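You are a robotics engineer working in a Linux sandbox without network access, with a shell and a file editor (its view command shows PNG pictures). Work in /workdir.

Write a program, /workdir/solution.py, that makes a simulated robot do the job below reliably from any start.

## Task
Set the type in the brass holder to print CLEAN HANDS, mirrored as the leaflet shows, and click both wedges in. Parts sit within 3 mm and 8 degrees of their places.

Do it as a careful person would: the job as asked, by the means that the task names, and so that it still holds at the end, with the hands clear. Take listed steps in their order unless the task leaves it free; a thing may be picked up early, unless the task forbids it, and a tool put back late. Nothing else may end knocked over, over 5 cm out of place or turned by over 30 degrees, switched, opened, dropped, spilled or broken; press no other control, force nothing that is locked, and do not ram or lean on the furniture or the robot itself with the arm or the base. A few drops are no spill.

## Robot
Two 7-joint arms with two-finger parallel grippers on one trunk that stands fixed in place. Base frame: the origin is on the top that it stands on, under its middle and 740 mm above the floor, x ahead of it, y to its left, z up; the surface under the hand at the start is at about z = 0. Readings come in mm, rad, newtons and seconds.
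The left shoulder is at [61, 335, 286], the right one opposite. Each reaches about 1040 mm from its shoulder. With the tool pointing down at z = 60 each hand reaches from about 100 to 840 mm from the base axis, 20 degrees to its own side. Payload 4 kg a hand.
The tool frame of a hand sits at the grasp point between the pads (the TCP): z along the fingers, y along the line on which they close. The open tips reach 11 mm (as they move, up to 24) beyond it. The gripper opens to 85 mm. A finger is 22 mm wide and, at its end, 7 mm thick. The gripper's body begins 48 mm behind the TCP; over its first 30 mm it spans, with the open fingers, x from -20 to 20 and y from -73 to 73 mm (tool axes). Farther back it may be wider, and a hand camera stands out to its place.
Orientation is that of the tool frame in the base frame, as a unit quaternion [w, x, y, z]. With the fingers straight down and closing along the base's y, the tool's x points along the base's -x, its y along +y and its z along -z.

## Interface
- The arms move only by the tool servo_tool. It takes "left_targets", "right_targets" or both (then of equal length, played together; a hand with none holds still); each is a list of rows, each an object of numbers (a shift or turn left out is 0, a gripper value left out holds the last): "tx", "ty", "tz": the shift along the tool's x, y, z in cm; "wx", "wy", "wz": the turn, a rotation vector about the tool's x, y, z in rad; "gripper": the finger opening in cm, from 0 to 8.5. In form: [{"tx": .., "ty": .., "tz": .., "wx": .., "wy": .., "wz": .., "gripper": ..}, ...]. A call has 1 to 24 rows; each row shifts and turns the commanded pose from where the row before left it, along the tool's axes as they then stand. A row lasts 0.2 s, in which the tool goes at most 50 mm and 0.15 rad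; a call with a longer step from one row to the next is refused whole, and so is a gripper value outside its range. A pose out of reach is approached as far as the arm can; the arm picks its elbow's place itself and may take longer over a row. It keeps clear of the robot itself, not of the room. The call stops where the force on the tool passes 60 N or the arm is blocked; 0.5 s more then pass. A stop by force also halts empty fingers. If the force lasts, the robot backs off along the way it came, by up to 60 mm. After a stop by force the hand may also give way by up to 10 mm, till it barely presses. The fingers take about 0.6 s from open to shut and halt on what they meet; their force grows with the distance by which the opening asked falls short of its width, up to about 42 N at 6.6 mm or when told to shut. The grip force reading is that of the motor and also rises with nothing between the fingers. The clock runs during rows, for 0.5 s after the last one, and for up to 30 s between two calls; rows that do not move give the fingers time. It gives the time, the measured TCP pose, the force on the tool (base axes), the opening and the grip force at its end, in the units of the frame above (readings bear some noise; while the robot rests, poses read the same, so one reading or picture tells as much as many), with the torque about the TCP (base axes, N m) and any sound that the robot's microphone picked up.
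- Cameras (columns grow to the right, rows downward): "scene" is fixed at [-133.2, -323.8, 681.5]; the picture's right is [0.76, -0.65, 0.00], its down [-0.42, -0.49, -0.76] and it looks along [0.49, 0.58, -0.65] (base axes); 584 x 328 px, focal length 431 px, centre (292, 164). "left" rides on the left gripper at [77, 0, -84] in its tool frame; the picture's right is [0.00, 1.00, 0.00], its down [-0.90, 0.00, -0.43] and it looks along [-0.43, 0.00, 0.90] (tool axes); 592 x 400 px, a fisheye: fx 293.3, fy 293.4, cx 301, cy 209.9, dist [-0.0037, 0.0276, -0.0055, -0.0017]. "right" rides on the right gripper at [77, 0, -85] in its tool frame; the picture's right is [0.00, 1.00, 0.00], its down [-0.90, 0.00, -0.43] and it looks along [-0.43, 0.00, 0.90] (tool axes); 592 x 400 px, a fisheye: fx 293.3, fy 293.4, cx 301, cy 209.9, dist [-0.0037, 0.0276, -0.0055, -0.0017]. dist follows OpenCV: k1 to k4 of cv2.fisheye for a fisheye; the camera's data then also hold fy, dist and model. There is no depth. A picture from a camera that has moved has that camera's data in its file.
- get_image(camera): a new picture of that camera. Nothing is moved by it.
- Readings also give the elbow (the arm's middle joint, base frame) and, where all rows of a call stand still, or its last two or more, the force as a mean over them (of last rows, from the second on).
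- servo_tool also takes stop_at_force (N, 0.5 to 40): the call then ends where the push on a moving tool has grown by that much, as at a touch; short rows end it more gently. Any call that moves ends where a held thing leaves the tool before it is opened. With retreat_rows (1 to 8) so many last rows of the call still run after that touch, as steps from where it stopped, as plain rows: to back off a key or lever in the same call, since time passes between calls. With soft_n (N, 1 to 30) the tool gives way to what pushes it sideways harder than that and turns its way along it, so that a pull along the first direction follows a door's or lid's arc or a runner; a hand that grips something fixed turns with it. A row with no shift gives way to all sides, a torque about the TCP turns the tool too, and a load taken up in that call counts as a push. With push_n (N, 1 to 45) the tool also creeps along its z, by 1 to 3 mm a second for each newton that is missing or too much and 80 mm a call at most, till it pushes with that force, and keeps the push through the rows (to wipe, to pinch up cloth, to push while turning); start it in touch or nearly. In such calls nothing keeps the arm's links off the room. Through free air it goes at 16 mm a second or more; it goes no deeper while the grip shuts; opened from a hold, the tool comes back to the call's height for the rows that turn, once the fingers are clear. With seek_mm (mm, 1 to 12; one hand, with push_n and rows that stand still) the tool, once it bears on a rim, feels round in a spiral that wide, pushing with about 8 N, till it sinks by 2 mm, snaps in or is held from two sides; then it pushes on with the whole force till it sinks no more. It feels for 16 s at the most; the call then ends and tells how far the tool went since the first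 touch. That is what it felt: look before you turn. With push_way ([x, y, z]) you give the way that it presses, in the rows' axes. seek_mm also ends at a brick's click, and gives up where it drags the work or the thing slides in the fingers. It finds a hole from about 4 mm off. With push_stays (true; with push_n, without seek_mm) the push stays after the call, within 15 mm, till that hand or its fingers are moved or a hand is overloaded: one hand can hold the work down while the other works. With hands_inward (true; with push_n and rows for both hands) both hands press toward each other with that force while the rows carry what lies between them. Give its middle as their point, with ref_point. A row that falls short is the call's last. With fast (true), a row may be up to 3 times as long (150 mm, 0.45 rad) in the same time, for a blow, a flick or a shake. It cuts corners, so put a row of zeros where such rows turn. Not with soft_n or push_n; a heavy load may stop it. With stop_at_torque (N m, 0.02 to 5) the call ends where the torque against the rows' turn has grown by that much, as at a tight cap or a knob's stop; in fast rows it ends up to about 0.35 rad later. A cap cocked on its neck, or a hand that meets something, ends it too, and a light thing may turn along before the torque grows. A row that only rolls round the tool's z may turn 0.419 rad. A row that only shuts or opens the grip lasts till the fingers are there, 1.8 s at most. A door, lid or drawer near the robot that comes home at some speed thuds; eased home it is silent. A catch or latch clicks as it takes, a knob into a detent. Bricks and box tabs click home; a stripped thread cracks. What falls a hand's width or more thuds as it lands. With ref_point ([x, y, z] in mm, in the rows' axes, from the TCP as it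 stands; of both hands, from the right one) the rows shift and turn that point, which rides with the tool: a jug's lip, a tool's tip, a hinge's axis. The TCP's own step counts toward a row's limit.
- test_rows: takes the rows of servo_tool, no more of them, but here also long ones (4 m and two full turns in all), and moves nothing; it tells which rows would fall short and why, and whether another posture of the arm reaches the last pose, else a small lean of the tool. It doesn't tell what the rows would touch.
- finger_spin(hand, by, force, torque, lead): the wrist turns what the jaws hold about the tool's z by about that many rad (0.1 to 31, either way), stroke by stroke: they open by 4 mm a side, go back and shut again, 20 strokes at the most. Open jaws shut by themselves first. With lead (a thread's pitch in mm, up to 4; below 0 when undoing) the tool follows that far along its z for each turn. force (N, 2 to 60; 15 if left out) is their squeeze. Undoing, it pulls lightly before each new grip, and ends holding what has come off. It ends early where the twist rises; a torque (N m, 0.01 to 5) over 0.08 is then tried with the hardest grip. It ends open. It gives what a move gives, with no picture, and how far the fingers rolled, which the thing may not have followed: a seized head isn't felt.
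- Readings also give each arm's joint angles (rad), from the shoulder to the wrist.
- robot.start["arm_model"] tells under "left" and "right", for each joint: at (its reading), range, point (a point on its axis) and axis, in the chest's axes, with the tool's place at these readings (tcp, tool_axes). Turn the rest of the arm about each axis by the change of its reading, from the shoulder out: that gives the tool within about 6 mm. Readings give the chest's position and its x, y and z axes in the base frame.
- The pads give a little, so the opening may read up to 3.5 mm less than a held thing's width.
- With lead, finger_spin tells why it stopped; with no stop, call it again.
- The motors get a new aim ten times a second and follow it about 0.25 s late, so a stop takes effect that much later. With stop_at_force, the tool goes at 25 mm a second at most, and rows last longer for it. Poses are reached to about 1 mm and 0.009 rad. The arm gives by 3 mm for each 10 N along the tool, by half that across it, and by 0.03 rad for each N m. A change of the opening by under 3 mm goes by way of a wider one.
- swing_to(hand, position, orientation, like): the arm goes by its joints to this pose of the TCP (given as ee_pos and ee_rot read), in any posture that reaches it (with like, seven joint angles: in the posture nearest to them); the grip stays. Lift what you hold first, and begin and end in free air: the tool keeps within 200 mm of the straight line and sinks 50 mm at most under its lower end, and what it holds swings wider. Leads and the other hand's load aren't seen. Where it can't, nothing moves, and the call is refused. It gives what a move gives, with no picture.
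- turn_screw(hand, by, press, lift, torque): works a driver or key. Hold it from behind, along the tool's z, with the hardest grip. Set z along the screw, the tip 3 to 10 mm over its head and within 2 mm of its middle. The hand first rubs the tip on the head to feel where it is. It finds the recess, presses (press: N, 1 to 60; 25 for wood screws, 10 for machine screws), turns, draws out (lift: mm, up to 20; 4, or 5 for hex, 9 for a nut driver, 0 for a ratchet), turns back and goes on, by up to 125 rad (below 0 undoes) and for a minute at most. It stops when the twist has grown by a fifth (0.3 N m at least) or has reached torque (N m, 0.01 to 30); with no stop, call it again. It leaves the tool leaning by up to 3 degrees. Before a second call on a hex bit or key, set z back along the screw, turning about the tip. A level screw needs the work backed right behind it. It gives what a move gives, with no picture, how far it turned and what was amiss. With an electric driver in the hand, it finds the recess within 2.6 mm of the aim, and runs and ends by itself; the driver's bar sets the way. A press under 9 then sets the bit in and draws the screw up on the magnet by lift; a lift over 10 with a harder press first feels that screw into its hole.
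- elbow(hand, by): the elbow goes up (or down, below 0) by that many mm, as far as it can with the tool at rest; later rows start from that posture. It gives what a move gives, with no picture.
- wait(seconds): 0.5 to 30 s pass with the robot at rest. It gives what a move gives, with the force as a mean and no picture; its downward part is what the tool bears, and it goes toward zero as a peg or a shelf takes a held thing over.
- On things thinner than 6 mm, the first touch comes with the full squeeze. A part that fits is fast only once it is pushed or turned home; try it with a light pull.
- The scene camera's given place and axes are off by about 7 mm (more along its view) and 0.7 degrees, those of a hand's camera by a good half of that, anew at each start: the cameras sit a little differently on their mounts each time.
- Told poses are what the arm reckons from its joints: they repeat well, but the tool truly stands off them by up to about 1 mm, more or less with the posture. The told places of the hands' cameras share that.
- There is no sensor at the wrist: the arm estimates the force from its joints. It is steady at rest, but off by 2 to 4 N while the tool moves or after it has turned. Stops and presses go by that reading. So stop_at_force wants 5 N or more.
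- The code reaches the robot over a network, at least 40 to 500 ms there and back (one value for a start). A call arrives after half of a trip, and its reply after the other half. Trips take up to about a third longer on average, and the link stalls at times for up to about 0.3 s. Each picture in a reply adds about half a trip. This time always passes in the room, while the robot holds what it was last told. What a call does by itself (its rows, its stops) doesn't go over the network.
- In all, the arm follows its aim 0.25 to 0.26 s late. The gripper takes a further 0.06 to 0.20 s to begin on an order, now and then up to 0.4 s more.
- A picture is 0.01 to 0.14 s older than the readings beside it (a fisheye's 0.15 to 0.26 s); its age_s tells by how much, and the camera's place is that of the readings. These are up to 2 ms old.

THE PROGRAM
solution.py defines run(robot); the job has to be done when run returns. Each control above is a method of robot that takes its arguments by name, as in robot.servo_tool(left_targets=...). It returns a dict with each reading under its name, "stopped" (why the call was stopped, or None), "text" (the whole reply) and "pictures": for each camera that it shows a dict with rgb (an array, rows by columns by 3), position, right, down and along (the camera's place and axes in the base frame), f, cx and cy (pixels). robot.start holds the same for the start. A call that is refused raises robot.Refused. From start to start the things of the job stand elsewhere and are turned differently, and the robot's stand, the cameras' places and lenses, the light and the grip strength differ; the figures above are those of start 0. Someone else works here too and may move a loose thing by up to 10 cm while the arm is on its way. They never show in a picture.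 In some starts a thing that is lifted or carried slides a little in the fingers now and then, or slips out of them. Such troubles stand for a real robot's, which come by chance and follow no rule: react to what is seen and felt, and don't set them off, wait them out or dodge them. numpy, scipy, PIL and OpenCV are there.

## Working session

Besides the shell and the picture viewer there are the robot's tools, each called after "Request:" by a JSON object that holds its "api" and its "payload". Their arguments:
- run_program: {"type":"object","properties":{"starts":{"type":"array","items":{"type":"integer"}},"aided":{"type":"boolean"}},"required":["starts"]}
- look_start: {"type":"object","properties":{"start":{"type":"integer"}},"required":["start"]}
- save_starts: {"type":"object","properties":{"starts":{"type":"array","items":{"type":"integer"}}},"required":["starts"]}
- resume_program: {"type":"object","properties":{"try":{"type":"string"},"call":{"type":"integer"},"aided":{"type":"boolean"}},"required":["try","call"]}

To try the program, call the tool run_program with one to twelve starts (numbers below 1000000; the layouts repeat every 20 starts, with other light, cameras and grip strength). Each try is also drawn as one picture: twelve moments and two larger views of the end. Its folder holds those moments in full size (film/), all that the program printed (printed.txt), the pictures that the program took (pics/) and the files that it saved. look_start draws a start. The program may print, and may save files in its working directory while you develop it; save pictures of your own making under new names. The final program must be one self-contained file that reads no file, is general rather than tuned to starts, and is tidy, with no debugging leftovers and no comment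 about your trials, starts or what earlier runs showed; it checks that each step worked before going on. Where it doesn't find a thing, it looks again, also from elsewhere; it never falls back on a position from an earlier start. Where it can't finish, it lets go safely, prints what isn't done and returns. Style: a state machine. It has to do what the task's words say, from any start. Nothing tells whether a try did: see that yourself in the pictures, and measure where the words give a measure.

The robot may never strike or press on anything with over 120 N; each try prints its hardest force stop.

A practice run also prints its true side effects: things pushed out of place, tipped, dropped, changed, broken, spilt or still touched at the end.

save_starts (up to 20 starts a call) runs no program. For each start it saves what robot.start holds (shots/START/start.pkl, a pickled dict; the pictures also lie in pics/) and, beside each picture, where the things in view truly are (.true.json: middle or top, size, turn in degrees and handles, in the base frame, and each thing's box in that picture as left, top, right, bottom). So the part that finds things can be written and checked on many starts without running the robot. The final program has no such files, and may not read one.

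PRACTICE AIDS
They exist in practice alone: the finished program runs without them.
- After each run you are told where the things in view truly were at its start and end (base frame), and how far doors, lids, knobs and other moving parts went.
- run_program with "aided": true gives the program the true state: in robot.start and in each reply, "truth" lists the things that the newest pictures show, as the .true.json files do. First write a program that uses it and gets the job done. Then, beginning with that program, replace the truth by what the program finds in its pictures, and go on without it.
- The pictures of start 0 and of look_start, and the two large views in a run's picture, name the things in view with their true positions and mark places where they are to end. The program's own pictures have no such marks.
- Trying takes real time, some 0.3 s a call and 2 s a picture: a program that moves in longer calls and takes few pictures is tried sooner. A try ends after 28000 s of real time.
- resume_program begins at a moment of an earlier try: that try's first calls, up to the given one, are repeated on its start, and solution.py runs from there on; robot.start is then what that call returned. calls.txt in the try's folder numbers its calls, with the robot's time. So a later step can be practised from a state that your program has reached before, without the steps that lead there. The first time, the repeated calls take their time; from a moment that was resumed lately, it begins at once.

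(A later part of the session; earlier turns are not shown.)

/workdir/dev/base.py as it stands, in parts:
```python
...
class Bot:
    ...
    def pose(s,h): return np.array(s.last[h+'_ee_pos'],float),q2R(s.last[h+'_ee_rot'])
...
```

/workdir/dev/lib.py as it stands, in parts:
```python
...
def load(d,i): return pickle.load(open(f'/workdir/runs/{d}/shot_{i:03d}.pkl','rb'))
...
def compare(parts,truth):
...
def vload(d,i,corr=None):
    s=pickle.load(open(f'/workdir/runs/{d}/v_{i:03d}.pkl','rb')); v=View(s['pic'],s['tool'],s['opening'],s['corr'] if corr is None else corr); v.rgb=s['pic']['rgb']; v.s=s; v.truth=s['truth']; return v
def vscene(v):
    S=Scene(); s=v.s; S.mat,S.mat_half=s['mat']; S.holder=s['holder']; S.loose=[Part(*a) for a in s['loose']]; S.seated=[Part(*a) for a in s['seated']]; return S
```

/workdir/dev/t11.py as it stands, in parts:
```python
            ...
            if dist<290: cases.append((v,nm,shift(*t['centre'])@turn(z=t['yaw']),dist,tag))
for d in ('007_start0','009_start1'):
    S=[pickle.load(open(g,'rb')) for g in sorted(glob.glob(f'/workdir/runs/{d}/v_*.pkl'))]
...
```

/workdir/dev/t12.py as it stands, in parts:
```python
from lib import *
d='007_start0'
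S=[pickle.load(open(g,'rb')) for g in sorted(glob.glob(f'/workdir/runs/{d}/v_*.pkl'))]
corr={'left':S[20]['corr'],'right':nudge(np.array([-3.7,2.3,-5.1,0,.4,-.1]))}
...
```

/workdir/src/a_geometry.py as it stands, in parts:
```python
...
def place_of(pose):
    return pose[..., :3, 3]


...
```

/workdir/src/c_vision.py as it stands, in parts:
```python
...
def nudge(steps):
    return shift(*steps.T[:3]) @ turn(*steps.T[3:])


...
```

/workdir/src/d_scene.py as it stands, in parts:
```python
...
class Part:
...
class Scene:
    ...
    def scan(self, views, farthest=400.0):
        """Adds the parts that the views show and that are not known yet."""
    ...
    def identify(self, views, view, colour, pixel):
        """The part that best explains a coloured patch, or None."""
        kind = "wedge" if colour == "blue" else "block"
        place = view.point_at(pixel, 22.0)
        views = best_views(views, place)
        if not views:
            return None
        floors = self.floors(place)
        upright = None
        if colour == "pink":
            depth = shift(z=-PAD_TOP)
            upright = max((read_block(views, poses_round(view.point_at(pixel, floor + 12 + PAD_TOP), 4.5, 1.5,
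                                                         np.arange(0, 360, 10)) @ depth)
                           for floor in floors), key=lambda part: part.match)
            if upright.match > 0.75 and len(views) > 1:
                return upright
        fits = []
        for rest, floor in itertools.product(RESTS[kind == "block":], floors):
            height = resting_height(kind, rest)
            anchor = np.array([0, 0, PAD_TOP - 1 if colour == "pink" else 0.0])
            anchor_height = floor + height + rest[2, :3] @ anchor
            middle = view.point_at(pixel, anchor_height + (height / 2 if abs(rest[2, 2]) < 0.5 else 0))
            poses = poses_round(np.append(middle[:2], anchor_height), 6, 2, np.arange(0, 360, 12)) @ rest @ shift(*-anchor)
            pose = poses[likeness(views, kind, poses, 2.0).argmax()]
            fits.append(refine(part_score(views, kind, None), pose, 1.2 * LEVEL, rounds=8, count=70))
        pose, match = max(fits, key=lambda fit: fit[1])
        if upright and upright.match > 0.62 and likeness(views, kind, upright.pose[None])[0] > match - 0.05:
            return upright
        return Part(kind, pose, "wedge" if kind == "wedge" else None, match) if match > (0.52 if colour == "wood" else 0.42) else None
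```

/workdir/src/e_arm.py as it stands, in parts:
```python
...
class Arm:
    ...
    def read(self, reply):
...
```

View /tmp/a.png

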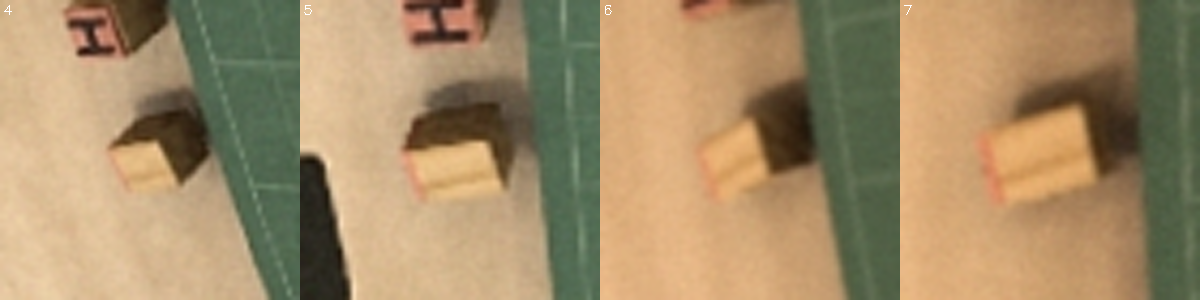

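```bash
cd /workdir/dev; cat t7.py; cat > t13.py <<'EOF'
from lib import *
import inspect,re
src=open('/workdir/src/d_scene.py').read()
src=src.replace('''        return Part(kind, pose, "wedge" if kind == "wedge" else None, match) if''','''        print('     fit',colour,place_of(pose).round(),pose[2,:3].round(),round(match,2),upright and round(upright.match,2),len(views))
        return Part(kind, pose, "wedge" if kind == "wedge" else None, match) if''')
exec(src)
for d in ('007_start0','009_start1'):
    S=[pickle.load(open(g,'rb')) for g in sorted(glob.glob(f'/workdir/runs/{d}/v_*.pkl'))]
    corr={'right':nudge(np.array([-3.7,2.3,-5.1,0,.4,-.1]))}; corr.update({s['cam']:s['corr'] for s in S[20:]})
    V=[vload(d,i,corr[S[i]['cam']]) for i in range(12)]
    sc=vscene(vload(d,20)); sc.loose=[]; sc.scan(V); print(d); compare(sc.loose,[t for t in {t['name']+str(t['centre']):t for v in V for t in v.truth}.values() if 'mat' not in t['name'] and 'holder' not in t['name']])
EOF
python3 t13.py; python3 t7.py 2>&1 | tail -70
```

```text
from lib import *
import lib
C={}
for s in (0,10,14):
    d=f'006_start{s}'; ids=[0,1,2,3,4,5,10,11,12,13]
    S=Scene(); t=time.time(); V=[view(d,i) for i in ids]
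    print(S.find_mat(V),show(S.mat),S.mat_half,S.find_holder(V),show(S.holder),time.time()-t)
    for h,cs in (('left',[6,7,8,9]),('right',[14,15,16,17])):
        t=time.time(); W=[view(d,i) for i in cs]; C[s,h],H,q=calibrate(W,S.holder); print(show(C[s,h]),show(H),q,time.time()-t)
    S.holder=H; S.orient_holder([view(d,i,C[s,h]) for i in cs]); print(show(S.holder))
    V=[view(d,i,C[s,load(d,i)['cam']]) for i in ids]; S.find_mat(V)
    T={}
    for v in V:
        for x in v.truth:
            if 'mat' not in x['name'] and 'holder' not in x['name']: T[(x['name'],)+tuple(x['centre'])]=x
    t=time.time(); S.scan(V); print('scan',time.time()-t)
    compare(S.loose,list(T.values()))
pickle.dump(C,open('/tmp/C.pkl','wb'))
007_start0
       A A [416.  58.  18.] [0.1 1.3 0. ] 0.6 0 0.86
       N N [419. -84.  18.] [-0.2  1.1  0. ] 0.3 0 0.89
       E E [411. 378.  18.] [-0.2  1.6  0. ] 0.1 0 0.79
       Y Y [398.   5.  18.] [0.3 0.8 0. ] 0.5 0 0.85
       S S [234. 190.  18.] [0.  0.5 0. ] -1.7 0 0.86
       wedge wedge [254. -83.  16.] [-0.7  0.3  0. ] -0.3 0 0.82
       wedge wedge [459. 199.  16.] [0.4 1.8 0. ] -3.3 0 0.85
       H H [172.  50.  12.] [-0.5 -0.   0. ] -0.7 0 0.83
       L L [368. 158.  18.] [-0.  1.  0.] -0.3 0 0.81
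       D D [170. 182.  12.] [0.3 0.3 0. ] -2.3 0 0.87
       A A [392. 266.  18.] [0.4 0.7 0. ] -1.4 0 0.86
       N N [232. 100.  18.] [0.  0.4 0. ] -2.2 0 0.75
       C C [227. 399.  18.] [-0.8 -0.   0. ] -0.8 0 0.8
       heart heart [500.  -4.  18.] [1.2 1.  0. ] 0.6 0 0.85
       T T [341. 264.  18.] [0.4 0.3 0. ] -1.5 0 0.83
   MISSED {'name': 'heart type block', 'centre': [170.0, 6.0, 9.0], 'size': [16.0, 18.0, 24.0], 'yaw': 101.0, 'tilt': 90, 'foot_top_z': [0.0, 18.0]}
009_start1
       Y Y [398. -95.  18.] [0.4 1.  0. ] -1.1 0 0.89
       S S [365.  42.  18.] [0.5 0.2 0. ] -0.9 0 0.87
       A A [438. 218.  18.] [ 1.4 -0.1  0. ] 0.4 0 0.9
       E E [259. 159.  18.] [ 0.6 -0.4  0. ] -0.4 0 0.87
       N N [295. 166.  18.] [ 0.6 -0.4  0. ] 0.4 0 0.91
       N N [225.  -2.  18.] [0.3 0.6 0. ] -0.6 0 0.87
       L L [415. 265.  18.] [ 0.8 -0.5  0. ] -0.6 0 0.86
       T T [342. 164.  18.] [ 0.7 -0.   0. ] -0.1 0 0.92
       wedge wedge [217. 182.  16.] [0.4 0.  0. ] 0.5 0 0.87
       heart heart [474.  35.  18.] [ 1.3 -0.2  0. ] 0.3 0 0.9
       wedge wedge [478. 133.  16.] [ 0.8 -1.   0. ] -4.1 0 0.87
       C C [211. 250.  18.] [0.4 0.  0. ] 0.0 0 0.89
       A A [424. -63.  18.] [0.6 0.2 0. ] -1.8 0 0.86
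       H H [ 431. -204.   18.] [0.2 0.7 0. ] -0.9 0 0.82
       D D [499.  87.  18.] [ 0.9 -0.8  0. ] -2.5 0 0.8
       heart heart [251. 234.  18.] [ 0.2 -0.3  0. ] -0.9 0 0.92
True [361.5 137.5   6.    0.    0.   90. ] [397.5 166.5] True [306. 136.  22.   0.   0.  90.] 0.572685956954956
[-2.8   2.62 -3.73 -0.12  0.06  0.14] [304.2  135.24  22.     0.     0.    90.11] 0.7615442985072639 2.822479009628296
[-3.63  3.17 -5.12  0.21  0.22  0.18] [302.71 134.61  22.     0.     0.    89.86] 0.7481578793419529 2.790621280670166
[302.71 134.61  22.    -0.    -0.   -90.14]
scan 3.1567742824554443
       Y Y [398.   4.  18.] [-0.1  0.4  0. ] 0.3 0 0.89
       wedge wedge [254. -82.  16.] [-0.7  0.9  0. ] -0.3 0 0.82
       S S [234. 190.  18.] [0.1 0.7 0. ] -2.1 0 0.89
       A A [416.  58.  18.] [0.2 0.9 0. ] 2.1 0 0.83
       wedge wedge [459. 197.  16.] [0.2 0.4 0. ] -0.5 0 0.86
       C C [228. 399.  18.] [-0.3  0.2  0. ] -0.6 0 0.91
       N N [232. 100.  18.] [0.3 0.2 0. ] -0.1 0 0.89
       N N [418. -84.  18.] [-0.5  0.8  0. ] 0.1 0 0.83
       E E [411. 377.  18.] [0.3 0.6 0. ] -0.4 0 0.84
       A A [392. 265.  18.] [-0.1  0.3  0. ] -0.4 0 0.87
       H H [173.  50.  12.] [-0.2  0.5  0. ] -0.4 0 0.89
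       L L [368. 158.  18.] [-0.2  0.5  0. ] -1.6 0 0.88
       D D [170. 183.  12.] [0.3 1.  0. ] -1.2 0 0.92
       heart heart [500.  -5.  18.] [0.7 0.4 0. ] 0.5 0 0.9
       T T [341. 265.  18.] [ 0.2  0.9 -0. ] 0.8 0 0.89
       None heart [169.   6.   9.] [-0.9  0.2  0. ] lying 90 0.55
True [306. -17.   6.   0.   0.  90.] [398.99993896 170.99996948] True [252. -17.  22.   0.   0.  90.] 0.5908803939819336
[ 1.55 -1.41  2.88 -0.06  0.09  0.23] [252.68 -15.88  22.     0.     0.    89.74] 0.7392218905445608 2.9505224227905273
[ 2.46 -2.88 -1.58 -0.08 -0.23 -0.3 ] [253.61 -16.88  22.     0.     0.    90.2 ] 0.7580193794221067 2.7907445430755615
[253.61 -16.88  22.     0.     0.   -89.8 ]
scan 5.00618052482605
       E E [412. 122.  18.] [-1.5 -0.7  0. ] -0.0 0 0.89
       Y Y [ 347. -147.   18.] [-1.4 -0.8  0. ] -0.5 0 0.91
       wedge wedge [208. 206.  16.] [-1.3 -0.   0. ] 1.1 0 0.84
   BAD None A [365. 234.  15.] [-2.7  2.2 -3. ] lying 0 0.61
       D D [423. 202.  18.] [-1.1 -0.3  0. ] 0.1 0 0.91
       H H [ 422. -178.   18.] [-0.8 -1.1  0. ] 0.3 0 0.88
       L L [376. -82.  18.] [-1.  -0.6  0. ] -1.5 0 0.92
       N N [453. -36.  18.] [-1.1 -0.8  0. ] 1.7 0 0.74
       heart heart [387.  46.  18.] [-1.2 -0.3 -0. ] 1.2 0 0.91
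       C C [246. 246.  18.] [-1.4  0.1  0. ] -0.1 0 0.9
       wedge wedge [335. 296.  16.] [-1.9 -0.1  0. ] -1.2 0 0.87
       heart heart [172. -78.  18.] [-2.1 -0.5  0. ] 4.0 0 0.91
       T T [290. 114.  18.] [-1.4 -0.2 -0. ] -0.2 0 0.89
       A A [ 195. -219.   18.] [-0.3 -0.8  0. ] -1.1 0 0.9
       None N [ 123. -213.    8.] [-0.5 -0.6  0. ] lying 90 0.62
       None S [120.  70.   8.] [-1.9  0.2  0. ] lying 90 0.54
True [307.5  32.5   6.    0.    0.   90. ] [394.49993896 169.49996948] True [252.  34.  22.   0.   0.  90.] 0.5800330638885498
[  3.75   1.76 -13.08  -0.08   0.43   0.07] [253.81  33.79  22.     0.     0.    90.16] 0.7554525573939552 2.870512008666992
[-1.44  0.66 -4.29 -0.11  0.    0.11] [253.53  32.86  22.     0.     0.    89.98] 0.734163091741072 2.9750537872314453
[253.53  32.86  22.    -0.    -0.   -90.02]
scan 4.49813175201416
       A A [ 217. -218.   18.] [-0.8  0.2  0. ] -0.4 0 0.91
       Y Y [348. -97.  18.] [-0.1 -0.5  0. ] 1.7 0 0.9
       E E [148.  27.  18.] [ 0.1 -0.7  0. ] -0.8 0 0.9
       heart heart [379. -93.  18.] [ 0.  -0.6  0. ] -1.3 0 0.92
       wedge wedge [342. 275.  16.] [-0.3 -0.3  0. ] 0.1 0 0.88
       A A [391.  33.  18.] [ 0.8 -0.   0. ] 0.2 0 0.79
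       wedge wedge [182. 132.  16.] [ 0.  -0.7  0. ] -0.1 0 0.86
       N N [323. -29.  18.] [ 0.  -0.1  0. ] -1.0 0 0.77
       C C [425. -37.  18.] [0.6 0.2 0. ] -1.9 0 0.88
       H H [436. 151.  18.] [ 0.6 -0.8  0. ] 0.6 0 0.89
       N N [320. 224.  18.] [-0.2 -0.4 -0. ] 0.0 0 0.86
       D D [338. 113.  18.] [-0.  -0.3  0. ] 0.3 0 0.77
       heart heart [411.  96.  18.] [ 0.3 -0.3  0. ] 0.6 0 0.93
       T T [291. 163.  18.] [ 0.1 -0.6  0. ] 0.0 0 0.88
       L L [144. -74.  18.] [-0.3 -0.5  0. ] 1.0 0 0.91
       None S [ 123. -205.    9.] [-0.9 -0.5  0. ] lying 90 0.66
```

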